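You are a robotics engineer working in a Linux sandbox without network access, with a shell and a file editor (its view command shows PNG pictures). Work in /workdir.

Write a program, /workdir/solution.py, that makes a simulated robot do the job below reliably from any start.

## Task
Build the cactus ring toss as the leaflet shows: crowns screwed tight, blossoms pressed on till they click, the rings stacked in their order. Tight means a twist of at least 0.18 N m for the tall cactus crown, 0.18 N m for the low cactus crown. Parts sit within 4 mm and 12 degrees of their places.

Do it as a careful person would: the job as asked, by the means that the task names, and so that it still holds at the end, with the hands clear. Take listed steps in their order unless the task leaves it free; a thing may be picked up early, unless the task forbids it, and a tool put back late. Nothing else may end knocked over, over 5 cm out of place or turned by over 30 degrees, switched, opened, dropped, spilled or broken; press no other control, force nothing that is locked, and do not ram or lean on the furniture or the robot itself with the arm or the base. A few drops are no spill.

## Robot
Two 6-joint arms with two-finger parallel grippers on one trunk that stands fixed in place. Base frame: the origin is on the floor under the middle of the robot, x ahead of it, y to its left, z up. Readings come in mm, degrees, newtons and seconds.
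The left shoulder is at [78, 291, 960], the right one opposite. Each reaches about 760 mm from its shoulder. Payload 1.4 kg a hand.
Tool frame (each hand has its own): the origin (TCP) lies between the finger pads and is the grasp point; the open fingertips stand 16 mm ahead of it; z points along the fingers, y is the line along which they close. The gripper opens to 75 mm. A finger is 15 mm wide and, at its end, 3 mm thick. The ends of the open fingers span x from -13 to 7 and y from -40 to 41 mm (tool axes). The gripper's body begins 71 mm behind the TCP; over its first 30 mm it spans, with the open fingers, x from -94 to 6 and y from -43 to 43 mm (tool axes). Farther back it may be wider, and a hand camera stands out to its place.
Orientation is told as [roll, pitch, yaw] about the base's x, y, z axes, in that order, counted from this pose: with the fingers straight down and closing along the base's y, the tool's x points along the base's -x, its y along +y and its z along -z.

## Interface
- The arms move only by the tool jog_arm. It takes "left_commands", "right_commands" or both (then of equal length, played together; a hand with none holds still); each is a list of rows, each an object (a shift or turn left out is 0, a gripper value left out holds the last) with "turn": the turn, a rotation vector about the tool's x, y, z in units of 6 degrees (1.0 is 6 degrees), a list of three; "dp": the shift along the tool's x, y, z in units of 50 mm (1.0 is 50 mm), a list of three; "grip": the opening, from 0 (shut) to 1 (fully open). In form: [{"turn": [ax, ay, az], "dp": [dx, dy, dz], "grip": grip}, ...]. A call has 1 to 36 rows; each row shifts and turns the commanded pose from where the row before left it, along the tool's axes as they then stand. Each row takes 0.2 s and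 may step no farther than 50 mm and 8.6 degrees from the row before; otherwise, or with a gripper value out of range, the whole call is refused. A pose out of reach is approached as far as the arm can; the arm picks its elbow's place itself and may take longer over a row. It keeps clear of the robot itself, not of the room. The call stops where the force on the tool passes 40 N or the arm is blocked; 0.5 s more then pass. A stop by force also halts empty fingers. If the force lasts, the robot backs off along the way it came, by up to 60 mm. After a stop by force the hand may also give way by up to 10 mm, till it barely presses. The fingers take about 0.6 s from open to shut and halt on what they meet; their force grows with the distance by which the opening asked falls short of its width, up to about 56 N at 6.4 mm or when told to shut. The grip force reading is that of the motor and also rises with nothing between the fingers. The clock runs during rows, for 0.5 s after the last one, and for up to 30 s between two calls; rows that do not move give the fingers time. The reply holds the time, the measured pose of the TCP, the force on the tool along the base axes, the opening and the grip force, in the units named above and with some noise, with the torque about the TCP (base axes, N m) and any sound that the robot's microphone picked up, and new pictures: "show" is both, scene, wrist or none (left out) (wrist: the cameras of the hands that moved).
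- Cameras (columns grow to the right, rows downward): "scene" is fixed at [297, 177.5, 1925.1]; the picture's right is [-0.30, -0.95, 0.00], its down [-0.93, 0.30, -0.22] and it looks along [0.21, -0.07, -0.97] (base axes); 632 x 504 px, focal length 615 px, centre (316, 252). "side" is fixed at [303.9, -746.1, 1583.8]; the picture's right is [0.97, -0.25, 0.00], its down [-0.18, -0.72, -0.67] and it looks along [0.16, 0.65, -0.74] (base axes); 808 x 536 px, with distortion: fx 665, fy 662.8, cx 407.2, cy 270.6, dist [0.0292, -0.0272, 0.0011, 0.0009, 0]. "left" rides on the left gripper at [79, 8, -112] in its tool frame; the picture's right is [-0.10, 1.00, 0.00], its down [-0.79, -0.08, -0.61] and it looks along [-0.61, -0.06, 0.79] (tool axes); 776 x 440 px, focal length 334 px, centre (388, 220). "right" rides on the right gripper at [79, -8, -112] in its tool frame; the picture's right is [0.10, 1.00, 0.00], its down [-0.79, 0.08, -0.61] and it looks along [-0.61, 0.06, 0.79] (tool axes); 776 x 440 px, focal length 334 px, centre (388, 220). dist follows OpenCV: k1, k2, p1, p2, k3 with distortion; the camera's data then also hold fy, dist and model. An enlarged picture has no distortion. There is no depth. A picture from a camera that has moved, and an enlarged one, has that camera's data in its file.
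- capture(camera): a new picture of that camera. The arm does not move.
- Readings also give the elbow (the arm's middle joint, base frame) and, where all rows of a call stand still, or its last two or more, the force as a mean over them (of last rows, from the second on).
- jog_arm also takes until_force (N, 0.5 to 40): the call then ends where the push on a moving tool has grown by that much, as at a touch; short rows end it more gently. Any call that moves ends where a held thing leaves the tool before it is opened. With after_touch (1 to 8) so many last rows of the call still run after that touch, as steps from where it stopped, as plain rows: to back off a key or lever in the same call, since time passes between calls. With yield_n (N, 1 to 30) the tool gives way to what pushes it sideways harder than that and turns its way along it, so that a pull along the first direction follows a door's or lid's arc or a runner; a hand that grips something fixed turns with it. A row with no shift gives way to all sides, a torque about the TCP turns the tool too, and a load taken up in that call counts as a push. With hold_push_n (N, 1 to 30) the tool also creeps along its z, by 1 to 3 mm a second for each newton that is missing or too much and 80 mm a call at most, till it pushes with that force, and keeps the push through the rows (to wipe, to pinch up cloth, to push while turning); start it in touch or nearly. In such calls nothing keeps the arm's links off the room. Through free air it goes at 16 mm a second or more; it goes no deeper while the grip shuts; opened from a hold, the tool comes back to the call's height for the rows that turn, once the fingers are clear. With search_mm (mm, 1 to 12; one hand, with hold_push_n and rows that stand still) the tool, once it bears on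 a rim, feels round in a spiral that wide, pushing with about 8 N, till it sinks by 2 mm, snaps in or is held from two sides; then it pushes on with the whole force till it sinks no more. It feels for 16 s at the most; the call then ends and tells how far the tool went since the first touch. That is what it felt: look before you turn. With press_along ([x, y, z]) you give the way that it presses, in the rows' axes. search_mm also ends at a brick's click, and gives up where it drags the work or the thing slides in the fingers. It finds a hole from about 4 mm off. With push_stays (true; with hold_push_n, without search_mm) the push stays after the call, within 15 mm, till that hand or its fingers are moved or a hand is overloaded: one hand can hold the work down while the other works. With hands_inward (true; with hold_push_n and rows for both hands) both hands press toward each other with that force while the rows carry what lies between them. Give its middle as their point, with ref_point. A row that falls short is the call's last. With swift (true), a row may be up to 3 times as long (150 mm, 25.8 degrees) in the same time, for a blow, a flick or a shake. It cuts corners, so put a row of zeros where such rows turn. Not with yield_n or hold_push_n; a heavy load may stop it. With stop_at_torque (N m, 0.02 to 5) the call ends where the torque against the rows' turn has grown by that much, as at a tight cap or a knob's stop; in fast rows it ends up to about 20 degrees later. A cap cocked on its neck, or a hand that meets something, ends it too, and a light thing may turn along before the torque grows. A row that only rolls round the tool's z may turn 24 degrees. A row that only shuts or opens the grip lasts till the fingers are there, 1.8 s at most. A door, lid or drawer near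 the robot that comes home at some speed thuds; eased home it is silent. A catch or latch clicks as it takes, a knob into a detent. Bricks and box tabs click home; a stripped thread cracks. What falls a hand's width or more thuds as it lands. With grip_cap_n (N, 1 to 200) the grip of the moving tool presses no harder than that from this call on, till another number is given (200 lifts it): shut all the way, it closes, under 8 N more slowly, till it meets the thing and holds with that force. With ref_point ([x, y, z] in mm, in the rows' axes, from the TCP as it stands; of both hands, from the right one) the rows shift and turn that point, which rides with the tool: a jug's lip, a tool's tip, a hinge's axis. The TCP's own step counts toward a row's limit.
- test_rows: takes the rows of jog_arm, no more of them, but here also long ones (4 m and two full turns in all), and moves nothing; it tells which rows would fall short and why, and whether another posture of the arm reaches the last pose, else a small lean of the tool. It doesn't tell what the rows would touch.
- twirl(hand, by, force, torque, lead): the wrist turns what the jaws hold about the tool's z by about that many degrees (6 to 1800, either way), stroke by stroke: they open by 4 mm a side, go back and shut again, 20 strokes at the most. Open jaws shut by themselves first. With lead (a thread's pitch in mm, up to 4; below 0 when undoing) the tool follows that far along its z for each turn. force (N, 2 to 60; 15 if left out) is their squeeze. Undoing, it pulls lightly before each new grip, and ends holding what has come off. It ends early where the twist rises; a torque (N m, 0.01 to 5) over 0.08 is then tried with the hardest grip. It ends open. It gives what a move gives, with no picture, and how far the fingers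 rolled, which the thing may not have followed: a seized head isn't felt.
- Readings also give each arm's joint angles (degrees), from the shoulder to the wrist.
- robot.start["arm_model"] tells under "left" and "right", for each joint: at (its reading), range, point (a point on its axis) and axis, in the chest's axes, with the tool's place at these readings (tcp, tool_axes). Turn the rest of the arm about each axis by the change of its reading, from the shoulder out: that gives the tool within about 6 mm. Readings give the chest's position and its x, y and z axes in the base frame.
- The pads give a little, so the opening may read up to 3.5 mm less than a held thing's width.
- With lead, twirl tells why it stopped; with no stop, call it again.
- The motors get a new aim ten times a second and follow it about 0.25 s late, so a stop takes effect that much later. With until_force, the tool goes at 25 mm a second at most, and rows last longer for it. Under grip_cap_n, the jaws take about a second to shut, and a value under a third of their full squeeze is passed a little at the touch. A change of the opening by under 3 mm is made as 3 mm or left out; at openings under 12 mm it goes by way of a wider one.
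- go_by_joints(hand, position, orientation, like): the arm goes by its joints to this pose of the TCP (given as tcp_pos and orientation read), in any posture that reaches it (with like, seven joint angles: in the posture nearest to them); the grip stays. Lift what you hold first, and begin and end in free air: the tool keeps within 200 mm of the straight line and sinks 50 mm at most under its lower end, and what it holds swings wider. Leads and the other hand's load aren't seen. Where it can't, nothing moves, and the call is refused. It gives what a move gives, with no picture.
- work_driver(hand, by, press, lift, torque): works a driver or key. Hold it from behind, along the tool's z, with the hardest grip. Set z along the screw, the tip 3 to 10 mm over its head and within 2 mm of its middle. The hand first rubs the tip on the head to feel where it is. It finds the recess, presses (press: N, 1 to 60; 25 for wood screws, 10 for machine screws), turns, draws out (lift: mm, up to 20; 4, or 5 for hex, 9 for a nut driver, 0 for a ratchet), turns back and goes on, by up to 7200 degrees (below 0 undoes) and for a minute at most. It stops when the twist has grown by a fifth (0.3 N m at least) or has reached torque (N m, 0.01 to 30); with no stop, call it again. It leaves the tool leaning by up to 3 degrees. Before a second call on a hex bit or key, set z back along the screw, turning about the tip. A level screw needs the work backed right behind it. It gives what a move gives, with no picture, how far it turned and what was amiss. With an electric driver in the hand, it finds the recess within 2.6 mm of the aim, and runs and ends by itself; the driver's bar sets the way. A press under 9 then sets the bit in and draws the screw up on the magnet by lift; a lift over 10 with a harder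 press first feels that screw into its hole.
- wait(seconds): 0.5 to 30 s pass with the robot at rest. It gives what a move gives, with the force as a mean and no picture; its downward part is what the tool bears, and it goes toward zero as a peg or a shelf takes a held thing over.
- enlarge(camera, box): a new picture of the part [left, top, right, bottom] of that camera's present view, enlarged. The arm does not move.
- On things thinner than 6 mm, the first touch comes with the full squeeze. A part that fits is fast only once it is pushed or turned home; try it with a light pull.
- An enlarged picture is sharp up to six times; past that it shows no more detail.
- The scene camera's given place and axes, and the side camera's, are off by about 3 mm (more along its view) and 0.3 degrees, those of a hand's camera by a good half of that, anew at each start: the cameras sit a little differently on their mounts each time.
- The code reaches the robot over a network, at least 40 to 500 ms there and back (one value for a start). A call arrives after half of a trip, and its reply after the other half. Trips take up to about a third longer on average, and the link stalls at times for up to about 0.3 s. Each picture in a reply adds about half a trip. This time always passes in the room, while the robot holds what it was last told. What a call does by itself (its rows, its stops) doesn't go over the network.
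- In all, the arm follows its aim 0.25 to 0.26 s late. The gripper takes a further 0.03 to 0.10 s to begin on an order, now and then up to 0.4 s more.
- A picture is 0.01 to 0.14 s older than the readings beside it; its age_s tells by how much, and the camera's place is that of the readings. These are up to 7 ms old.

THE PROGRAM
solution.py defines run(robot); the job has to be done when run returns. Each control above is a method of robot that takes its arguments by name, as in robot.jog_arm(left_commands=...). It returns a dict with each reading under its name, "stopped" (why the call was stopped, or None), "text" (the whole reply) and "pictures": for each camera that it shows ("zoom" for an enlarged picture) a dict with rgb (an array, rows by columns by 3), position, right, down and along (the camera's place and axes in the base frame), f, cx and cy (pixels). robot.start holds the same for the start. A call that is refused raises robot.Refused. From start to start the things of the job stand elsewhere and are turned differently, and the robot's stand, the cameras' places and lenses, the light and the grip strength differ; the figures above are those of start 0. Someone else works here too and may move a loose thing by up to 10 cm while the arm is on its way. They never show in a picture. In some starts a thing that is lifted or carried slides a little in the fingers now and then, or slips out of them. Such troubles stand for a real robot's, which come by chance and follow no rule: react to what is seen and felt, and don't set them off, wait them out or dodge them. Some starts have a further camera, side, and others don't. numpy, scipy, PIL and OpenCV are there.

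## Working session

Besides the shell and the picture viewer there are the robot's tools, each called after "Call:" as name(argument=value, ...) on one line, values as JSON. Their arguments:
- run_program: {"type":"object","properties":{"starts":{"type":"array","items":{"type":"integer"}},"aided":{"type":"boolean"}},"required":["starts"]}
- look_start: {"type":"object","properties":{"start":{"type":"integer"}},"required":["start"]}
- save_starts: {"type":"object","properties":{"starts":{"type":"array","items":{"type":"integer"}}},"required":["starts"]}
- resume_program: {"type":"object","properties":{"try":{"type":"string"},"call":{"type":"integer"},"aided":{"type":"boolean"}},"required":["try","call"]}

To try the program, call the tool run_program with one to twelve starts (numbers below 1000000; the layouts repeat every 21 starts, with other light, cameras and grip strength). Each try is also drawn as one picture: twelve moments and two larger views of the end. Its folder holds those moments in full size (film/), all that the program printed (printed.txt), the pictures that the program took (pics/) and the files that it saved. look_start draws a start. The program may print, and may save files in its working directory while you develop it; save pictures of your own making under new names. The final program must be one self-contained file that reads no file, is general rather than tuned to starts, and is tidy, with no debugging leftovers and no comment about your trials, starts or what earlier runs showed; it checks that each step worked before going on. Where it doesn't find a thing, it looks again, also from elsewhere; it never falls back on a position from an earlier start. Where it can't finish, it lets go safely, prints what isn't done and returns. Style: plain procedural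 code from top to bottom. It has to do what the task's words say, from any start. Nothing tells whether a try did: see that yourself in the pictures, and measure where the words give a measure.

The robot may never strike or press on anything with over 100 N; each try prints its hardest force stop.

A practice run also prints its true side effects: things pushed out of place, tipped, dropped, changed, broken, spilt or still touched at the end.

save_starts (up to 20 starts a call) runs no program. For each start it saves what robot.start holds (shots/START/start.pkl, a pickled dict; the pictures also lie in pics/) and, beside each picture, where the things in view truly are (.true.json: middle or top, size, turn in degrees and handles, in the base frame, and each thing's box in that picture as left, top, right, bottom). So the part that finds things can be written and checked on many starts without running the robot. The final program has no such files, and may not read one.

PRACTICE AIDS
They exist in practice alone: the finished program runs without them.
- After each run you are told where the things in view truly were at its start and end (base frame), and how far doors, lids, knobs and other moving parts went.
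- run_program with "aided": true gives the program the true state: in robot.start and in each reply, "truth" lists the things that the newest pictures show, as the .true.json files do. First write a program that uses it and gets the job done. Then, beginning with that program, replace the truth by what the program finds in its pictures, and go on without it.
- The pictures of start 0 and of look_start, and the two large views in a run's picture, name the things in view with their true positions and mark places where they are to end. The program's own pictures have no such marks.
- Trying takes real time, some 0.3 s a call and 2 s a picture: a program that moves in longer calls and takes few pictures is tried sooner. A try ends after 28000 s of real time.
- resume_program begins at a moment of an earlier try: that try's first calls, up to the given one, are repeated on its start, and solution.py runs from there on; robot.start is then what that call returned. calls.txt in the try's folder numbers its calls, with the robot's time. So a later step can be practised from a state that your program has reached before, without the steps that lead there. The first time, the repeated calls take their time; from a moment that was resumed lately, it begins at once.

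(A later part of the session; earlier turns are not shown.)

```bash
cd /workdir && cat src/p1_base.py
```

```text
"""Build the cactus ring toss.

The scene camera and both hand cameras feed one map of the table, in which every thing is a solid model
fitted to its coloured outline. Each part is fetched with a planned grasp (set down and taken anew where
one grasp can't do it), lined up over its post under two cameras, put on, and checked.
Lengths are in mm, angles in degrees, poses are 4 x 4 matrices.
"""
import heapq

import cv2
import numpy as np
from scipy.optimize import least_squares
from scipy.sparse import csr_matrix
from scipy.sparse.csgraph import dijkstra
from scipy.spatial.transform import Rotation


class Record:
    """A bundle of named values."""

    def __init__(self, **fields):
        self.__dict__.update(fields)


class Trouble(Exception):
    """Something did not go as planned, so the step is begun afresh."""


world = Record()

# ---------------------------------------------------------------- poses

X, Y, Z = range(3)
DOWN = np.diag([-1.0, 1, -1, 1])
norm = np.linalg.norm
inverse = np.linalg.inv


def unit(v):
    return v / (norm(v, axis=-1, keepdims=True) + 1e-9)


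def shift(p):
    p = np.asarray(p, float)
    T = np.broadcast_to(np.eye(4), p.shape[:-1] + (4, 4)).copy()
    T[..., :3, 3] = p
    return T


def turn(axis, degrees):
    a = np.radians(degrees)
    T = shift(np.zeros(np.shape(a) + (3,)))
    i, j = (axis + 1) % 3, (axis + 2) % 3
    T[..., i, i] = T[..., j, j] = np.cos(a)
    T[..., j, i], T[..., i, j] = np.sin(a), -np.sin(a)
    return T


def tool(p, yaw, tilt, roll=0):
    """The tool at p, its fingers tilted from straight down towards the bearing yaw."""
    return shift(p) @ turn(Z, yaw) @ turn(Y, -np.asarray(tilt)) @ turn(Z, roll) @ DOWN


def raised(T, height):
    return shift(np.multiply.outer(height, [0, 0, 1])) @ T


def swung(T, centre, degrees):
    return shift(centre) @ turn(Z, degrees) @ shift(-centre) @ T


def placed(T, points):
    return points @ np.swapaxes(T[..., :3, :3], -1, -2) + T[..., None, :3, 3]


def local(T, points):
    return (points - T[:3, 3]) @ T[:3, :3]


def nudged(T, step):
    """T shifted by step[:3] and turned about its own origin by step[3:], both in world axes."""
    moved = shift(T[:3, 3] + step[:3])
    moved[:3, :3] = Rotation.from_rotvec(step[3:], degrees=True).as_matrix() @ T[:3, :3]
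    return moved


def gap(A, B):
    """The step that takes B to A."""
    return np.r_[A[:3, 3] - B[:3, 3], Rotation.from_matrix(A[:3, :3] @ B[:3, :3].T).as_rotvec(degrees=True)]


def bearing(v):
    return np.degrees(np.arctan2(v[..., 1], v[..., 0]))


def heading(degrees):
    return turn(Z, degrees)[..., :3, 0]


def wrapped(angle, period=360):
    return (angle + period / 2) % period - period / 2


def combinations(*axes):
    return [a.ravel() for a in np.meshgrid(*axes, indexing='ij')]


# ---------------------------------------------------------------- the things, as signed distances

OTHER, TABLE, GREEN, LIME, WOOD, YELLOW, ORANGE, RED, PINK, BLUE, WHITE = range(11)
TALL_POST, MID_POST, PEG = -105.5, 15.0, 130.0
BOARD_TOP, RACK_TOP, STUD = 24.0, 12.0, 14


# Points on a finger's inner face, with a little to spare, in tool axes.
PAD = np.array([[x, 0, z] for z in range(16, -41, -4) for x in np.linspace(9, 0.9 * z - 21, 9)])


def span(a, b):
    return np.sqrt(a * a + b * b)


def corner(a, b):
    return np.minimum(np.maximum(a, b), 0) + span(np.maximum(a, 0), np.maximum(b, 0))


def column(across, z, low, high):
    return corner(across, np.abs(z - (low + high) / 2) - (high - low) / 2)


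def plate(x, y, z, half_x, half_y, rounding, height):
    return column(corner(np.abs(x) - half_x + rounding, np.abs(y) - half_y + rounding) - rounding, z, 0, height)


def drum(radius, height):
    return lambda x, y, z: column(span(x, y) - radius, z, 0, height)


def dome(radius, height, cap):
    def shape(x, y, z):
        bulge = np.cbrt((span(x, y) / radius) ** 3 + (np.maximum(z - height + cap, 0) / cap) ** 3)
        return corner((bulge - 1) * radius, -z)
    return shape


def ring_shape(x, y, z):
    return corner(np.abs(span(x, y) - 25) - 1.2, np.abs(z - 5.5) - 2.7) - 2.8


def limb_shape(x, y, z):
    aside = corner(x - 30, 30 - z) - 18
    tube = np.sqrt(aside ** 2 + y ** 2 + np.maximum(z - 52, 0) ** 2) - 10
    return np.minimum(column(span(x, y) - 16.3, z, 0, 25.3), np.maximum(tube, 8 - x))


def board_shape(x, y, z):
    distance = np.minimum(plate(x, y, z, 179.8, 61.8, 41, BOARD_TOP), column(span(x - PEG, y) - 5, z, 5, 45))
    for post, top in ((TALL_POST, 136), (MID_POST, 88)):
        distance = np.minimum(distance, column(np.maximum(np.abs(x - post), np.abs(y)) - 6, z, 5, top))
    return distance


def rack_shape(x, y, z):
    pegs = span(np.minimum(np.abs(x), np.abs(np.abs(x) - 70)), y) - 4.5
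    return np.minimum(plate(x, y, z, 99.5, 55, 5, RACK_TOP), column(pegs, z, 5, 40))


def slope(shape, points):
    steps = np.vstack([np.eye(3), -np.eye(3)]) * 0.3
    values = shape(*np.moveaxis(points[:, None] + steps, -1, 0))
    return unit(values[:, :3] - values[:, 3:])


def spread(points, count):
    """That many of the points, evenly spaced."""
    chosen, distance = [0], norm(points - points[0], axis=1)
    while len(chosen) < count:
        chosen.append(distance.argmax())
        distance = np.minimum(distance, norm(points - points[chosen[-1]], axis=1))
    return points[chosen]


def round_grips(radius, holds, axis=np.eye(4), spins=np.arange(0, 360, 15)):
    """Tool poses (in the part's frame) that close across a round section, with the width held and a drawback.

    Each hold gives the height on the axis, how far ahead of the TCP the pads touch there, and its drawback.
    """
    hold, spin, tilt = combinations(range(len(holds)), spins, np.arange(-126, 127, 6))
    height, ahead, drawback = np.array(holds)[hold].T
    poses = axis @ tool(np.outer(height, [0, 0, 1]), spin, tilt) @ shift(np.outer(ahead, [-0.15, 0, -1]))
    return poses, np.full(len(poses), 2.0 * radius), drawback


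def kind(name, colour, shape, rests, grips=(), pins=(), size=70, fine=1.8):
    """A kind of thing: its colour and shape, how it can lie on a level top and how it can be gripped."""
    grid = np.arange(-size, size, fine)
    points = np.column_stack(combinations(grid, grid[np.abs(grid) < 70], grid[(grid > -3) & (grid < 140)]))
    points = points[np.abs(shape(*points.T) + fine / 4) < fine / 2]
    normals = slope(shape, points)
    skin = points - normals * shape(*points.T)[:, None]
    middle = (skin.min(0) + skin.max(0)) / 2

    grips = [np.concatenate(values) for values in zip(*grips)] or [None] * 3
    if shape is limb_shape:
        # The fingers must shut on what they aim at, and not on something thicker beside it.
        faces = placed(grips[0], (PAD + np.outer(grips[1] / 2 + 0.8, [0, 1, 0])[:, None, None] * [[[1]], [[-1]]]
                                  ).reshape(len(grips[1]), -1, 3))
        grips = [values[shape(*faces.T).min(0) > 0] for values in grips]

    def solid(x, y, z):
        distance = shape(x, y, z)
        for at, top in pins:
            distance = np.minimum(distance, column(span(x - at, y) - 4, z, 5, top))
        return distance

    return Record(name=name, colour=colour, shape=shape, solid=solid, skin=skin, middle=middle, height=skin[:, 2].max(),
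                  round=colour != WOOD and shape is not limb_shape,
                  half=skin.max(0) - middle + [0, 0, 15 * bool(pins)],
                  radius=norm(skin - middle, axis=1).max(), sparse=spread(skin, 40),
                  probes=(skin - 1.5 * normals)[::max(1, len(skin) // 300)],
                  rests=[raised(R, -placed(R, skin)[:, 2].min()) for R in rests],
                  grips=grips[0], widths=grips[1], drawbacks=grips[2])


def all_kinds():
    upright, lying = np.eye(4), turn(Y, 90)
    ribs, around = np.arange(15, 360, 30), np.arange(0, 360, 15)
    limb_rests = [turn(Y, 8) @ turn(X, 90), turn(Y, 8) @ turn(X, -90), turn(Y, 12), upright]
    limb_grips = [round_grips(10, [(44, 3, 0.4), (44, 8, 0.8), (44, 11.5, 2)], shift([48, 0, 0]), np.r_[around, 82, 98, 262, 278]),
                  round_grips(10, [(0, 3, 0.6), (0, 8, 1.5)], shift([42.7, 0, 17.3]) @ turn(Y, 45)),
                  round_grips(10, [(0, 3, 0.2), (0, 8, 0.6), (0, 11.5, 2)], shift([29, 0, 12]) @ turn(Y, 90)),
                  round_grips(16.5, [(13, 4, 0), (13, 9, 0.6)], spins=[-15, 15, 165, 195]),
                  round_grips(13, [(0, 4, 2), (0, 9, 2)], shift([-5, 0, 12.6]) @ turn(Y, 90), [90, 270])]
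    kinds = [
        kind('board', WOOD, board_shape, [upright], pins=((TALL_POST, 150), (MID_POST, 102)), size=186, fine=5),
        kind('rack', WOOD, rack_shape, [upright], size=106, fine=3.5),
        kind('long trunk', GREEN, drum(16.1, 40), [upright, lying],
             [round_grips(16.5, [(20, 4, 0.1), (29, 3, 0), (33, 9, 1.5)], spins=ribs)]),
        kind('short trunk', GREEN, drum(16.1, 22), [upright, lying],
             [round_grips(16.5, [(14, 4, 0), (13, 9, 0.5)], spins=ribs)]),
        kind('cactus arm', GREEN, limb_shape, limb_rests, limb_grips),
        kind('tall crown', GREEN, dome(16.6, 58, 21), [lying, upright],
             [round_grips(16.5, [(22, 4, 0), (34, 4, 0.2)])], [(0, 65)]),
        kind('low crown', GREEN, dome(16.5, 34, 21), [lying, upright],
             [round_grips(16.5, [(14, 4, 0), (14, 9, 0.5)])], [(0, 41)]),
        kind('barrel', LIME, dome(17.9, 64, 18.5), [upright, lying], [round_grips(18.5, [(28, 3, 0), (42, 3, 0.1), (45, 9, 1.5)])])]
    for name, colour in (('pink', PINK), ('yellow', YELLOW)):
        kinds.append(kind(name + ' blossom', colour, drum(12.3, 10), [upright], [round_grips(12, [(9.5, 9, 0)])]))
    for name, colour in (('red', RED), ('orange', ORANGE), ('white', WHITE), ('blue', BLUE)):
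        kinds.append(kind(name + ' ring', colour, ring_shape, [upright], [round_grips(29, [(9.5, 9, 0)])]))
    return {k.name: k for k in kinds}


KINDS = all_kinds()
NUMBERS = {'long trunk': 2, 'cactus arm': 3}

# How far a pose may stray from what is expected of it: x, y, z and turns about them.
FIXED = np.full(6, 1e-3)
RESTING = np.array([30, 30, 0.5, 1, 1, 30])
LEVEL = np.array([30, 30, 0.1, 0.05, 0.05, 30])
LEANING = np.array([30, 30, 8, 20, 20, 30])
MOUNTED = np.array([0.5, 0.5, 1, 0.7, 0.7, 2])
IN_HAND = np.array([3, 3, 3, 2.5, 2.5, 2.5])
ON_POST = np.array([1, 1, 4, 2, 2, 4])
LANDMARK = np.array([1, 1, 0.5, 1, 1, 1.5])
UNCALIBRATED = np.array([15, 15, 15, 5, 5, 5])
CALIBRATED = np.array([2, 2, 2, 0.3, 0.3, 0.3])


def posed(T, play, **fields):
    """A thing or camera at T, which is expected to be there within the given play."""
    return Record(T=T.copy(), expected=T.copy(), play=play, **fields)


def new_thing(what, T, play):
    """A thing on the map. Where the board or a hand carries it, seat is its pose on that carrier."""
    return posed(T, play, kind=what, carrier=None, seat=None, score=1.0, usual=1.0)


def family(what):
    return what.name.split()[-1]


def middle_of(thing):
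    return placed(thing.T, thing.kind.middle[None])[0]


def loose_parts():
    return [t for t in world.things if not t.carrier and t.kind.grips is not None]


def assembly():
    """The board and what has been put on it."""
    return [world.board] + [t for t in world.things if t.carrier is world.board]


def with_landmarks(things):
    """These things, and copies of all others, which steady a fit without the map being changed by it."""
    return things + [new_thing(t.kind, t.T, LANDMARK) for t in world.things if t not in things]
```

```bash
cd /workdir && cat src/p3_arms.py
```

```text
# ---------------------------------------------------------------- the arms

LOWEST = np.array([-140, -88, 19, -88, -88, -118])
HIGHEST = np.array([140, 118, 175, 88, 88, 118])
BACKLASH = np.array([0.165, 0, 0, 0, 0.07, 0.05])  # degrees by which a joint trails its motor
LAG = BACKLASH + [0.2, 0.8, 0.45, 0.45, 0.4, 0.25]  # and, with the motor's friction, its command
SAG = np.array([0, 0.05, 0.1, 0, 0, 0])
STIFFNESS = np.array([1.4, 1.4, 1.4, 0.26, 0.175, 0.175])  # N m per degree
UPPER_ARM, FOREARM, CRANK, WRIST, HAND = 264.0, 252.24, 13.76, 74.0, np.array([44, 0, 166.3])
FULL_OPENING = 75.0


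def links(q):
    """Upper arm, forearm, wrist and tool, seen from the shoulder, at the joint angles q."""
    upper = turn(Z, q[..., 0]) @ shift([20, 0, 0]) @ turn(Y, q[..., 1])
    fore = upper @ shift([0, 0, UPPER_ARM]) @ turn(Y, q[..., 2] - CRANK)
    wrist = fore @ shift([0, 0, FOREARM]) @ turn(Y, q[..., 3] + CRANK)
    return upper, fore, wrist, wrist @ shift([0, 0, WRIST]) @ turn(X, q[..., 4]) @ turn(Z, q[..., 5]) @ shift(HAND)


def angles(T, least_bend=0):
    """Joint angles for a tool pose seen from the shoulder; one out of reach gets the least bend of the elbow."""
    centre = T[..., :3, 3] - T[..., :3, :3] @ HAND
    swing = bearing(centre)
    M = turn(Z, -swing)[..., :3, :3] @ T[..., :3, :3]
    pitch = np.arctan2(M[..., 0, 2], M[..., 2, 2]) % (2 * np.pi)
    out = norm(centre[..., :2], axis=-1) - 20 - WRIST * np.sin(pitch)
    up = centre[..., 2] - WRIST * np.cos(pitch)
    bend = np.arccos(np.clip((out ** 2 + up ** 2 - UPPER_ARM ** 2 - FOREARM ** 2) / (2 * UPPER_ARM * FOREARM), -1, 1))
    bend = np.maximum(bend, np.radians(least_bend))
    lean = np.arctan2(out, up) - np.arctan2(FOREARM * np.sin(bend), UPPER_ARM + FOREARM * np.cos(bend))
    rest = [lean, bend, pitch - lean - bend, -np.arcsin(np.clip(M[..., 1, 2], -1, 1)),
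            np.arctan2(M[..., 1, 0], M[..., 1, 1])]
    return np.stack([swing, *np.degrees(rest)], axis=-1) + [0, 0, CRANK, -CRANK, 0, 0]


def flex(q):
    """Degrees by which the arm's own weight bends its joints."""
    upper, fore, pitch = np.moveaxis(np.radians(np.cumsum(q[..., 1:4], -1) - [0, CRANK, 0]), -1, 0)
    aside = np.radians(q[..., 4])
    hand = np.sin(pitch) * (1 + np.cos(aside)) / 2
    elbow = 0.15 * np.sin(fore) + 0.06 * hand
    return np.stack([0 * hand, elbow + 0.28 * np.sin(upper), elbow, 0.7 * hand, 0.8 * np.sin(aside) * np.cos(pitch),
                     0 * hand], -1)


def frames(arm, q):
    return [arm.drift @ arm.base @ link for link in links(q + arm.offsets + flex(q))]


def tool_at(arm, q):
    return frames(arm, q)[3]


def joints_for(arm, T):
    q = angles(inverse(arm.drift @ arm.base) @ T, LOWEST[2] + 1 + arm.offsets[2] - CRANK) - arm.offsets
    return q - flex(q)


def leeway(q):
    """Degrees left to the nearest joint limit. The last few of the elbow's add no reach to speak of."""
    return np.minimum(q - LOWEST - [0, 0, 6, 0, 0, 0], HIGHEST - q).min(-1)


def read_pose(reply, name):
    T = shift(reply[name + '_tcp_pos'])
    T[:3, :3] = Rotation.from_euler('xyz', reply[name + '_orientation'], degrees=True).as_matrix()
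    return T @ DOWN


def new_arm(name, side):
    start = world.robot.start
    shoulder = shift([60, 300 * side, 960])
    q = angles(inverse(shoulder) @ read_pose(start, name))
    mount = inverse(read_pose(start, name)) @ camera_pose(start['pictures'][name])
    return Record(name=name, side=side, shoulder=shoulder, base=shoulder, drift=np.eye(4), offsets=np.zeros(6),
                  given_mount=mount, mount=mount, q=q, goal=q, command=q, opening=start[name + '_opening'],
                  held=None, grasp=None, gape=FULL_OPENING, escape=None, calibrated=False)


def other(arm):
    return world.arms[arm is world.arms[0]]


# ---------------------------------------------------------------- keeping clear

# Balls that fill the hand: x, y, z, radius. A finger's y counts from its inner face.
FINGER = np.array([[-3, 1.5, 13, 1.5], [5, 1.5, 13, 1.5], [4, 3, 3, 3.5], [-4, 3, 3, 3.5], [-12, 3, 3, 3.5],
                   [2, 5, -11, 5.5], [-10, 5, -11, 5.5], [-23, 4, -11, 4.5], [0, 7.5, -27, 8], [-18, 7.5, -27, 8],
                   [-36, 6, -27, 6.5], [-4, 11, -45, 11], [-26, 11, -45, 11], [-50, 9, -44, 9], [-70, 8, -52, 8],
                   [-86, 11, -58, 11], [-5, 20, -60, 11], [-32, 20, -60, 11], [-60, 20, -60, 11], [-86, 24, -58, 9]])
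PALM = np.array([[x, y, -73, 13] for x in (-6, -44, -82) for y in (-31, 0, 31)]
                + [[-44, 0, z, 31] for z in (-100, -135, -170)]
                + [[x, 4, -119, 7] for x in (0, 20, 40, 60)] + [[82, 8, -117, 17]])
LIMBS = (np.array([[0, 0, 90, 45], [0, 0, 170, 45], [0, 0, 264, 58]]),
         np.array([[0, 0, 70, 50], [0, 0, 135, 45], [0, 0, 195, 40], [0, 0, 252, 40]]),
         np.array([[0, 0, 35, 38], [-48, 0, 74, 34], [-75, 0, 74, 34]]))


def hand_balls(tools, opening, side):
    """Centres (one set for each tool pose) and radii of balls that fill a hand."""
    finger = FINGER[:, :3] + np.outer(np.broadcast_to(opening, len(tools)) / 2, [0, 1, 0])[:, None]
    groups = finger, finger * [1, -1, 1], PALM[:, :3] * [1, side, 1]
    return np.concatenate([placed(tools, g) for g in groups], axis=1), np.r_[FINGER[:, 3], FINGER[:, 3], PALM[:, 3]]


def balls(arm, q, opening, load=True):
    """Centres (one set for each row of q) and radii of balls that fill the arm and what it holds."""
    chain = frames(arm, q)
    groups = [(placed(frame, limb[:, :3]), limb[:, 3]) for frame, limb in zip(chain, LIMBS)]
    groups.append(hand_balls(chain[3], opening, arm.side))
    if arm.held and load:
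        groups.append((placed(chain[3] @ arm.grasp, arm.held.kind.sparse), np.full(40, 2)))
    return np.concatenate([g[0] for g in groups], axis=1), np.concatenate([g[1] for g in groups])


def headroom(points, radii):
    """For each set of balls, the room over the table. The fingertips may come very near to it."""
    return ((points[..., 2] - world.table - radii) * np.where(radii < 4, 4, 1)).min(-1)


def box_distance(x, y, z, half):
    return corner(corner(np.abs(x) - half[0], np.abs(y) - half[1]), np.abs(z) - half[2])


def room(points, radii, things, enough=30.0):
    """For each set of balls, the least distance to these things, as far as it is less than enough."""
    flat, sizes = points.reshape(-1, 3), np.tile(radii, len(points))
    x, y, z = flat.T.copy()
    least = np.full(len(flat), enough)
    for thing in things:
        middle, half = middle_of(thing), np.abs(thing.T[:3, :3]) @ thing.kind.half + enough
        near = np.flatnonzero(np.abs(y - middle[1]) - sizes < half[1])
        near = near[np.maximum(np.abs(x[near] - middle[0]) - half[0], z[near] - middle[2] - half[2]) < sizes[near]]
        if len(near):
            distance = thing.kind.solid(*local(thing.T, flat[near]).T.copy()) - sizes[near]
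            least[near] = np.minimum(least[near], distance)
    return least.reshape(len(points), -1).min(1)


def clearance(arm, q, opening, things=None, load=True, partner=None, enough=30.0):
    """For each row of q, the distance to the nearest obstacle. partner: postures of the other arm to avoid."""
    points, radii = balls(arm, q, opening, load)
    beam = local(arm.base @ shift([-2, -300 * arm.side, -92]), points[:, 4:])
    beam = box_distance(*np.moveaxis(beam, -1, 0), [123, 420, 26]) - radii[4:] - 6
    # Behind the board the room may overhang the table, so nothing high goes there.
    back = world.back[0] - 0.09 * np.abs(points[..., 1] - world.back[1])
    overhang = (corner(back - points[..., 0], world.table + 345 - points[..., 2]) - radii) * (3 if arm.calibrated else 1)
    least = np.minimum(np.minimum(overhang.min(1), beam.min(1)), headroom(points, radii))
    things = [t for t in (world.things if things is None else things) if t is not arm.held]
    least = np.minimum(least, room(points, radii, things + world.fences, enough))
    if partner is not None:
        theirs, sizes = balls(other(arm), partner, other(arm).opening)
        for centre, size in zip(theirs[:, sizes > 8].reshape(-1, 3), np.tile(sizes[sizes > 8], len(theirs))):
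            least = np.minimum(least, (norm(points - centre, axis=-1) - radii).min(1) - size - 25)
    return least


# ---------------------------------------------------------------- moving

def follow_motors(arm, pose):
    """Where the joints have been drawn to, now that the motors stand as for this pose of the tool."""
    motors = angles(inverse(arm.shoulder) @ pose)
    arm.q = np.clip(arm.q, motors - BACKLASH, motors + BACKLASH)


def take_readings(reply):
    world.reply = reply
    for arm in world.arms:
        follow_motors(arm, read_pose(reply, arm.name))
        arm.opening = reply[arm.name + '_opening']


def rows_to(arm, commands):
    """The rows that take the arm's command through these joint angles."""
    rows = []
    for command in commands:
        step = gap(links(command)[3], links(arm.command)[3])
        pieces = int(max(norm(step[:3]) / 46, norm(step[3:]) / 7.8)) + 1
        poses = links(np.linspace(arm.command, command, pieces + 1))[3]
        for move in inverse(poses[:-1]) @ poses[1:]:
            rows.append({'dp': (move[:3, 3] / 50).tolist(),
                         'turn': (Rotation.from_matrix(move[:3, :3]).as_rotvec(degrees=True) / 6).tolist()})
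        arm.command = command
    return rows


def rows_along(arm, path, extra=0):
    """Rows for a path of joint angles, each joint led by as much as its friction holds it back."""
    path = np.vstack([arm.goal, path])
    lead = LAG * np.tanh(np.diff(path, axis=0) / 0.02) - SAG
    for arm.goal in path:
        arm.q = np.clip(arm.q, arm.goal - 0.7, arm.goal + 0.7)
    return rows_to(arm, np.clip(path[1:] + lead + extra, LOWEST + 0.5, HIGHEST - 0.5))


def start_afresh(arm):
    """The robot has made the arm's measured pose its command."""
    arm.goal = arm.command = angles(inverse(arm.shoulder) @ read_pose(world.reply, arm.name))


def play(arm, rows, **options):
    for first in range(0, len(rows), 36):
        take_readings(world.robot.jog_arm(**{arm.name + '_commands': rows[first:first + 36]}, **options))
        if world.reply['stopped']:
            for each in world.arms:
                start_afresh(each)
            raise Trouble(world.reply['stopped'])


def eased(count):
    share = np.arange(1, count + 1) / count
    return share - 0.7 * np.sin(2 * np.pi * share) / (2 * np.pi)


def joints_along(arm, poses):
    """Joint angles for tool poses that are in reach or very nearly so."""
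    path = np.clip(joints_for(arm, poses), LOWEST + 0.6, HIGHEST - 0.6)
    if max(norm(gap(A, B) * [1, 1, 1, 1.5, 1.5, 1.5]) for A, B in zip(tool_at(arm, path), poses)) > 4:
        raise Trouble('a pose is out of reach')
    return path


def straight(arm, T, speed):
    """Joint angles along the straight way from the arm's goal to T, at about that many mm a second."""
    start = tool_at(arm, arm.goal)
    step = gap(T, start)
    count = int(max(norm(step[:3]), 4 * norm(step[3:])) / (0.2 * speed)) + 1
    return joints_along(arm, np.array([nudged(start, step * share) for share in eased(count)]))


def glide(arm, T, speed=60):
    play(arm, rows_along(arm, straight(arm, T, speed)))


def settle(arm, tolerance=1.2):
    """In free air, work off what the joints still lack of their goal."""
    for _ in range(3):
        step = gap(tool_at(arm, arm.goal), tool_at(arm, arm.q))
        if norm(step[:3] * [1, 1, 0.7]) < tolerance:
            break
        lack = arm.goal - arm.q
        way = np.sign(lack) * (np.abs(lack) > [0.06, 0.12, 0.12, 0.2, 0.2, 0.4])
        lead = np.maximum(way * (arm.command - arm.goal + 0.8 * lack), way * (0.75 * way * LAG - SAG))
        play(arm, rows_to(arm, [np.where(way, arm.goal + way * np.minimum(lead, LAG + 1.5), arm.command)]))


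def set_fingers(arm, opening, **options):
    play(arm, [{'grip': min(opening / FULL_OPENING, 1.0)}], **options)


def route(arm, goal):
    """Joint angles, from the arm's present goal on, between which the way to this goal is free, or None.

    The way keeps well above and away from things if it can, and comes closer only where it has to.
    """
    ends = np.array([arm.goal, goal])
    tools = tool_at(arm, ends)
    partner = other(arm).q[None]
    at_ends = np.minimum(clearance(arm, ends, arm.opening, partner=partner), 8)
    offsets = [(50, 0, 0), (110, 0, 0), (190, 0, 0), (20, 45, 0), (35, 70, 0), (110, 80, 0), (35, 150, 0), (110, 170, 0),
               (0, 50, 0), (5, 130, 0), (0, -70, 0), (50, -50, 0), (40, 20, 70), (40, 20, -70)]
    vias = [shift(heading(swing + 90) * aside - heading(swing) * back + [0, 0, up]) @ T
            for swing, T in zip(ends[:, 0], tools) for up, back, aside in offsets]
    vias += [tool(arm.shoulder[:3, 3] + heading(a) * out + [0, 0, up], a, tilt)
             for a in (*ends[:, 0], ends[:, 0].mean(), -15 * arm.side)
             for out, up, tilt in ((280, 50, 20), (380, 40, 35), (350, -90, 20), (480, -80, 45))]
    vias = joints_for(arm, np.array(vias))
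    vias = vias[leeway(vias) > 2]
    nodes = np.vstack([ends, vias[clearance(arm, vias, arm.opening, partner=partner) > 3]])

    def length(a, b):
        return norm((nodes[a] - nodes[b]) * [9, 8, 6, 4, 3, 2])

    def risk(a, b):
        path = np.linspace(nodes[a], nodes[b], int(length(a, b) / 12) + 3)
        away = tool_at(arm, path)[:, None, :3, 3] - tools[:, :3, 3]
        free = clearance(arm, path, arm.opening, partner=partner)
        for care, cost in ((1, 0), (0.5, 500), (0.15, 2000))[:3 if arm.calibrated else 1]:
            high = (away[..., 2] > 0.6 * care * norm(away[..., :2], axis=-1) - 12).any(1)
            high |= away[:, 0, 2] + tools[0, 2, 3] > world.table + 110
            margin = np.minimum((at_ends - 2 + 0.1 * care * norm(away, axis=-1)).min(1), 14 if arm.calibrated else 28)
            if high.all() and (free > margin).all():
                return cost
        return np.inf

    queue, done = [(0.0, 0.0, [0], True)], set()
    while queue and queue[0][0] < np.inf:
        guess, cost, way, checked = heapq.heappop(queue)
        if way[-1] in done:
            continue
        if not checked:
            extra = risk(*way[-2:])
            heapq.heappush(queue, (guess + extra, cost + extra, way, True))
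        elif way[-1] == 1:
            return nodes[way]
        else:
            done.add(way[-1])
            for i in set(range(len(nodes))) - done:
                so_far = cost + length(way[-1], i) + 60
                heapq.heappush(queue, (so_far + length(i, 1), so_far, way + [i], False))
    return None


def travel(arm, goal):
    """Go to these joint angles by a free way."""
    def miss():
        return norm(gap(tool_at(arm, arm.goal), tool_at(arm, arm.q))[:3])

    if np.abs(goal - arm.goal).max() < 0.05:
        return
    way, path = route(arm, np.clip(goal, LOWEST + 0.6, HIGHEST - 0.6)), []
    if way is None:
        raise Trouble('no free way for the %s arm' % arm.name)
    for a, b in zip(way, way[1:]):
        steps = np.array([gap(B, A) for poses in [links(np.linspace(a, b, 9))[3]] for A, B in zip(poses, poses[1:])])
        count = max(norm(steps[:, :3], axis=1).max() / 3.5, norm(steps[:, 3:], axis=1).max() / 0.7, np.abs(b - a).max() / 5.5)
        path.append(a + np.outer(eased(int(count) + 2), b - a))
    play(arm, rows_along(arm, np.vstack(path)))
    if miss() > 15:
        # Rows may have fallen short, so the command is set anew: where it should be if that is near.
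        if miss() > 70:
            start_afresh(arm)
        T = arm.shoulder @ links(arm.command)[3] @ DOWN
        take_readings(world.robot.go_by_joints(
            hand=arm.name, position=T[:3, 3].tolist(), like=world.reply[arm.name + '_joint angles'],
            orientation=Rotation.from_matrix(T[:3, :3]).as_euler('xyz', degrees=True).tolist()))
        if miss() > 30 or np.abs(goal - arm.goal).max() > 2:
            raise Trouble('the %s arm did not get where it was sent' % arm.name)


def park(arm):
    travel(arm, angles(inverse(arm.shoulder) @ tool([215, 550 * arm.side, 1030], 55 * arm.side, 10)))
```

```bash
cd /workdir && cat src/p5_plan.py
```

```text
# ---------------------------------------------------------------- planning grasps

REGRASP = 1.5  # what each taking or leaving of a part counts for, beside its strain
LEAD = 3.7  # how far a crown sinks as it is screwed down
HOVER = 18  # height over a post's top at which a part arrives


def gape(widths, goals=False):
    """How far the fingers stand apart beside a part: less so at its goal, where room is short."""
    return np.minimum(widths + np.where(goals, 10, 16), FULL_OPENING)


def backed(T, share=1.0):
    """The tool drawn back and up from a grasp, to where its camera looks at the part."""
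    return raised(T @ shift([0, 0, -30 * share]), 35 * share)


def passage(tools, widths, rises, goals):
    """Tool poses and openings on the way to and from grasps: four with the fingers apart, three with the part."""
    poses = [backed(tools, share) for share in (0, 0.2, 0.5, 1)] + [raised(tools, rises * s) for s in (0.3, 0.65, 1)]
    return np.concatenate(poses), np.concatenate([gape(widths, goals)] * 4 + [widths] * 3)


def strain(arm, poses):
    """How awkward these tool poses are for the arm; infinite where it can't take them."""
    q = joints_for(arm, poses)
    margin = leeway(q)
    return np.where(margin > 1, 5 / np.maximum(margin, 1) + (q[..., 4] / 70) ** 2 + (q[..., 5] / 130) ** 2, np.inf)


def options_at(what, places, others=(), rise=50, cost=0, goal=False):
    """Every arm and grip that could hold this kind of part at these places, which differ by level moves only."""
    tools = places[0] @ what.grips
    grips = np.flatnonzero(tools[:, 2, 2] < (0.05 if goal else -0.3))
    outmost = placed(tools[grips], np.array([[82, 0, -117], [5, 0, 13]]))[..., 2] - [17, 1.5]
    grips = grips[outmost.min(1) > world.table + 0.7]
    costs = np.array([[strain(arm, place @ what.grips[grips]) for place in places] for arm in world.arms])
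    costs += REGRASP + cost + what.drawbacks[grips] / 2 + 2 * np.maximum(tools[grips, 2, 2] + 0.6, 0)
    costs += (0.5 if goal else 5) * tools[grips, 2, 1] ** 2
    costs += goal * 8 * np.maximum(tools[grips, 2, 0], 0) ** 0.5  # a camera above the part can't see the post
    reached = np.flatnonzero((costs < np.inf).any((0, 1)))
    for batch in np.array_split(reached, len(reached) // 60 + 1) if len(reached) else []:
        points, radii = hand_balls(*passage(tools[grips[batch]], what.widths[grips[batch]], rise, goal), 0)
        own = room(points[:4 * len(batch)], radii, [new_thing(what, places[0], FIXED)], 4.0).reshape(4, -1).min(0)
        free = np.minimum(room(points, radii, others, 4.0), headroom(points, radii)).reshape(7, -1).min(0)
        costs[..., batch] += np.where((own > 1.5) & (free > 3), (4 - own) / 2, np.inf)
    hand, place, grip = np.nonzero(costs < np.inf)
    return Record(places=places, rises=np.full(len(places), rise), goals=np.full(len(places), goal),
                  hand=hand, place=place, grip=grips[grip], cost=costs[hand, place, grip])


def crowding(arm, part, poses, openings):
    """How tight each passage is for the whole arm; infinite where it doesn't fit."""
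    q = joints_for(arm, poses)
    least = clearance(arm, q, openings, [t for t in world.things if t is not part], load=False, enough=10.0)
    least = np.where(leeway(q) > 1, least, 0).reshape(7, -1).min(0)
    return np.where(least > 3, np.maximum(10 - least, 0) / 4, np.inf)


def cheapest_way(part, start, ends, stages=(), topples=()):
    """The first move of the cheapest chain of grasps from the part's place to one of the ends, or None.

    Places and grasps are the nodes of a graph. Its edges are tried for room only as they come into question.
    A part that is left at a place of the topples falls over into the like place of the stages.
    """
    groups = [start, *stages, *ends, *stages, *topples]
    places, rises, goals, hand, grip, cost = (np.concatenate([getattr(g, name) for g in groups])
                                              for name in ('places', 'rises', 'goals', 'hand', 'grip', 'cost'))
    firsts = np.cumsum([0] + [len(g.places) for g in groups])
    at = np.concatenate([g.place + first for g, first in zip(groups, firsts)])
    first_end, count = firsts[1 + len(stages)], firsts[1 + len(stages) + len(ends)]
    node = np.where(at < count, at, 1 + (at - count) % max(first_end - 1, 1))
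    grasp, leaving = count + 2 * grip + hand, at >= first_end
    tail, head = np.where(leaving, grasp, node), np.where(leaving, node, grasp)
    size, tried = count + 2 * len(part.kind.grips), np.zeros(len(cost), bool)
    cost += world.mishaps * world.dice.random(size)[grasp]  # so that a move that failed is not simply repeated
    for _ in range(150):
        live = cost < np.inf
        graph = csr_matrix((cost[live], (tail[live], head[live])), shape=(size, size))
        since = dijkstra(graph, True, 0)
        until, onward, _ = dijkstra(graph.T, True, np.arange(first_end, count), True, min_only=True)
        if until[0] == np.inf:
            return None
        used = live & (onward[tail] == head)
        chain = [0]
        while onward[chain[-1]] >= 0:
            chain.append(onward[chain[-1]])
        used &= np.isin(tail, chain)
        if tried[used].all():
            move = np.flatnonzero(used & (tail == chain[1]))[0]
            return Record(cost=until[0], arm=world.arms[hand[move]], part=part, grip=part.kind.grips[grip[move]],
                          width=part.kind.widths[grip[move]], rise=rises[0], to=places[at[move]], final=goals[at[move]])
        through = since[tail] + cost + until[head] - 9 * used - ((at == 0) | goals[at])
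        batch = np.argsort(np.where(tried, np.inf, through))[:80]
        for which, arm in enumerate(world.arms):
            edges = batch[(hand[batch] == which) & ~tried[batch]]
            if len(edges):
                place, by = at[edges], grip[edges]
                way = passage(places[place] @ part.kind.grips[by], part.kind.widths[by], rises[place], goals[place])
                cost[edges] += crowding(arm, part, *way)
        tried[batch] = True
    return None


def free_spots(what):
    """A few places on the table, among the things, with room to set such a part down."""
    x, y = combinations(np.arange(200, 800, 20.0), np.arange(-500, 500, 20.0))
    points = np.column_stack([x, y, np.full(len(x), world.table + 8)])
    points = points[[cv2.pointPolygonTest(world.field, (a, b), True) > 0.75 * what.radius for a, b in points[:, :2]]]
    space = room(points[:, None], np.array([what.radius]), world.things + world.fences, 50.0)
    reach = np.array([norm((points - arm.base[:3, 3])[:, :2], axis=1) for arm in world.arms])
    worth = space - 0.2 * np.abs(reach.min(0) - 440) - 0.1 * np.maximum(reach.max(0) - 600, 0)
    spots = []
    for point in points[space > 5][np.argsort(-worth[space > 5])]:
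        if len(spots) < 6 and all(norm(point - spot) > 80 for spot in spots):
            spots.append(point)
    return np.array(spots).reshape(-1, 3) - [0, 0, 8]


def at_spots(what, rest, spots):
    """Poses of a part that lies in this way at each of the spots, in all turns."""
    spot, yaw = combinations(np.arange(len(spots)), np.arange(0, 360, 24))
    return shift(spots[spot]) @ turn(Z, yaw) @ shift(-placed(rest, what.middle[None])[0] * [1, 1, 0]) @ rest


def stages(what):
    """Poses in which such a part can be set down for a new grasp: one set for each way it can lie."""
    spots = free_spots(what)
    return [at_spots(what, rest, spots) for rest in what.rests[:2 if family(what) in ('arm', 'crown') else 1] if len(spots)]


def goal_options(step):
    """Where a step's part may be let go: in any turn that fits, at its seat or somewhat above it."""
    seats = world.board.T @ shift([step.post, 0, step.height]) @ turn(Z, step.turns)
    near = [t for t in world.things if t is world.board or t.carrier] if len(seats) == 1 else []
    return [options_at(step.kind, raised(seats, drop), near, step.entry + HOVER - step.height - drop, drop / 20, True)
            for drop in step.drops]


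def start_options(part):
    """How a part can be taken up. One that is caught on a post has to be lifted off it."""
    x, y, z = local(world.board.T, part.T[:3, 3])
    rise = max([50] + [top + HOVER - z for post, top in ((TALL_POST, 150), (MID_POST, 102)) if span(x - post, y) < 6])
    return options_at(part.kind, part.T[None], [t for t in world.things + world.fences if t is not part], rise)


def leaning(lying):
    """For poses of a cactus arm on its side, those in which it stands just too aslant to stay up and falls into them."""
    side = np.sign(lying[0, 2, 1])
    aslant = turn(Y, 12) @ turn(X, 8 * side)
    aslant = shift([0, 12 * side, -placed(aslant, KINDS['cactus arm'].skin)[:, 2].min()]) @ aslant
    return lying @ inverse(KINDS['cactus arm'].rests[int(side < 0)]) @ aslant


def plan(step, parts):
    """The next move towards getting one of these parts to the step's seat, or None."""
    def best(ways):
        return min((way for way in ways if way), key=lambda way: way.cost, default=None)

    what, goals = step.kind, goal_options(step)
    starts = [(part, start) for part in parts for start in [start_options(part)] if len(start.cost)]
    # How the hole of a lying trunk is turned can't be seen, so such a one is first stood up.
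    fallen = [(part, start) for part, start in starts if family(what) == 'trunk' and abs(part.T[2, 2]) < 0.95]
    starts = [pair for pair in starts if pair not in fallen]
    direct = best(cheapest_way(part, start, goals) for part, start in starts)
    if direct and direct.cost < 8 or not starts + fallen:
        return direct
    resting = [options_at(what, places) for places in stages(what)]
    topples = [options_at(what, leaning(group.places), cost=0.5) for group in resting if family(what) == 'arm']
    return (best([direct] + [cheapest_way(part, start, goals, resting, topples) for part, start in starts])
            or best(cheapest_way(part, start, resting) for part, start in fallen if resting))


def can_be_moved(part):
    """Whether some grasp takes the part from where it is to a free place on the table."""
    return bool(cheapest_way(part, start_options(part), [options_at(part.kind, places) for places in stages(part.kind)]))


def helpful_slides(part):
    """Level moves that are free for the part and take it towards open ground within easy reach, the best first."""
    others = [t for t in world.things + world.fences if t is not part]
    x, y = np.meshgrid(np.arange(0, 1000, 10.0), np.arange(-800, 800, 10.0), indexing='ij')
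    points = np.column_stack([x.ravel(), y.ravel(), np.full(x.size, world.table + 8)])
    space = room(points[:, None], np.zeros(1), others, 90.0).reshape(x.shape) / part.kind.radius
    inside = np.reshape([cv2.pointPolygonTest(world.field, (a, b), True) for a, b in points[:, :2]], x.shape)
    reach = np.min([span(x - arm.base[0, 3], y - arm.base[1, 3]) for arm in world.arms], axis=0)
    toll = 1 + 8 * np.clip(1.05 - space, 0, 0.5) + 20 * (space < 0.3) + np.maximum(-inside - 20, 0) / 40 + 3 * (reach > 790)
    left = np.where((space > 1.1) & (reach < 560) & (x > 320) & (inside > 0), 10 * np.maximum(1.8 - space, 0), 999.0)
    for _ in range(60):
        left = np.minimum(left, np.minimum(cv2.erode(left, cv2.getStructuringElement(cv2.MORPH_CROSS, (3, 3))) + toll,
                                           cv2.erode(left, square(3)) + 1.41 * toll))
    length, direction = combinations([30, 50, 75, 105], np.arange(0, 360, 15))
    moves = heading(direction) * length[:, None]
    left = sample(left.astype(np.float32), ((middle_of(part) + moves)[None, :, 1::-1] + [800, 0]) / 10)[0]
    body = placed(part.T, part.kind.sparse)
    swept = (body + moves[:, None, None] * np.linspace(0.2, 1, 5)[:, None, None]).reshape(len(moves), -1, 3)
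    free = room(swept, np.zeros(swept.shape[1]), others) > min(room(body[None], np.zeros(len(body)), others)[0] - 2, 4)
    return moves[free][np.argsort(left[free])]


def plan_drag(part):
    """How shut fingertips can be set on a part that no grasp can get at, so as to slide it elsewhere, or None."""
    skin = spread(part.kind.skin[slope(part.kind.shape, part.kind.skin) @ part.T[2, :3] > 0.75], 60)
    spots, normals = placed(part.T, skin), slope(part.kind.shape, skin) @ part.T[:3, :3].T
    arm = min(world.arms, key=lambda a: norm(middle_of(part) - a.base[:3, 3]))
    spot, yaw, tilt, roll = combinations(range(len(spots)), [-30, -15, 0, 15, 30], [-15, 0, 20, 35, 45, 50, 55, 60, 65],
                                         [-110, -90, -60, -30, 0, 30, 60, 90, 110])
    tools = tool(spots[spot], bearing(middle_of(part) - arm.base[:3, 3]) + yaw, tilt, roll)
    tools = tools @ shift(np.tanh(4 * tools[:, 2, :3]) * [5.5, 3, 0] - [1, 0, 15])  # the tips' lowest corner touches
    costs = strain(arm, tools) / 3 + norm(spots[spot] - middle_of(part), axis=1) / 40
    usable = np.flatnonzero(costs < np.inf)
    for batch in np.array_split(usable, len(usable) // 500 + 1) if len(usable) else []:
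        points, radii = hand_balls(tools[batch], 0, arm.side)
        free = np.minimum(headroom(points, radii) - 4, room(points, radii, [part], 2.0) + 1.2)
        costs[batch[free < 0]] = np.inf
    others = [t for t in world.things if t is not part]
    for move in helpful_slides(part)[:30]:
        # Best is a spot just behind the crest, where the fingertips push as much as they press.
        total = costs + 5 * norm(normals[spot, :2] + 0.4 * unit(move)[:2], axis=1)
        best = np.argsort(total)[:min(1500, np.sum(total < np.inf))]
        best = best[strain(arm, shift(move) @ tools[best]) < np.inf]
        for poses in (tools, shift(move) @ tools, shift(move / 2) @ tools, backed(tools)):
            if len(best):
                q = joints_for(arm, poses[best])
                best = best[(clearance(arm, q, 0.0, others, enough=5.0) > 4) & (leeway(q) > 1)]
        if len(best):
            return Record(arm=arm, part=part, grip=inverse(part.T) @ tools[best[0]], move=move)
    return None


def plan_pull():
    """How the board can be drawn nearer by a trunk that sits on it, or None."""
    others = [t for t in world.things if t not in assembly()]
    rim = placed(world.board.T, world.board.kind.skin[world.board.kind.skin[:, 2] < BOARD_TOP])
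    slack = min(room(rim[None], np.zeros(len(rim)), others)[0] - 1, 5)
    trunks = sorted((t for t in assembly() if t.kind.name == 'long trunk'), key=lambda t: abs(t.seat[0, 3]))
    for length, direction in zip(*combinations([45, 32, 20], [180, 160, 200, 140, 220])):
        move = heading(direction) * length
        if room(rim + np.multiply.outer([0.5, 1], move)[:, None], np.zeros(len(rim)), others).min() < slack:
            continue
        for trunk in trunks:
            options = options_at(trunk.kind, trunk.T[None], rise=0)
            for i in np.argsort(options.cost)[:150]:
                arm, grip = world.arms[options.hand[i]], trunk.kind.grips[options.grip[i]]
                poses = np.array([backed(trunk.T @ grip, share) for share in (0, 0.4, 1)])
                here, there = joints_for(arm, poses), joints_for(arm, shift(move) @ poses)
                if min(clearance(arm, here, 47.0, [t for t in world.things if t is not trunk]).min(),
                       clearance(arm, there, 47.0, others).min(), leeway(np.r_[here, there]).min() + 3) > 4:
                    return Record(arm=arm, part=trunk, grip=grip, width=33.0, move=move)
    return None


def leaflet_steps():
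    """The leaflet's order. Heights count from the board's foot: the part's seat, and the top that it must pass."""
    def step(name, post, height, entry, turns=np.arange(0, 360, 15), drops=(0,)):
        return Record(kind=KINDS[name], post=post, height=height, entry=entry, turns=np.array(turns), drops=drops,
                      part=None, turned=0, done=False)

    quarters = [0, 90, 180, 270]
    return [step('long trunk', TALL_POST, 24, 150, quarters, (1, 12, 25, 45)),
            step('long trunk', MID_POST, 24, 102, quarters, (1, 12, 25)),
            step('cactus arm', TALL_POST, 64, 150, [180], (1, 15, 35)),
            step('cactus arm', MID_POST, 64, 102, [0], (1,)),
            step('short trunk', TALL_POST, 90, 150, quarters, (1, 12, 25)),
            step('cactus arm', TALL_POST, 112, 150, [0], (1,)),
            step('tall crown', TALL_POST, 138 + LEAD, 150),
            step('low crown', MID_POST, 90 + LEAD, 102),
            step('pink blossom', TALL_POST, 196, 203),
            step('yellow blossom', MID_POST, 124, 131),
            step('barrel', PEG, 24, 45)] + [
        step(name + ' ring', PEG, 24 + 11 * i, 88, drops=(2, 9, 18))
        for i, name in enumerate(('red', 'orange', 'white', 'blue'))]
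```

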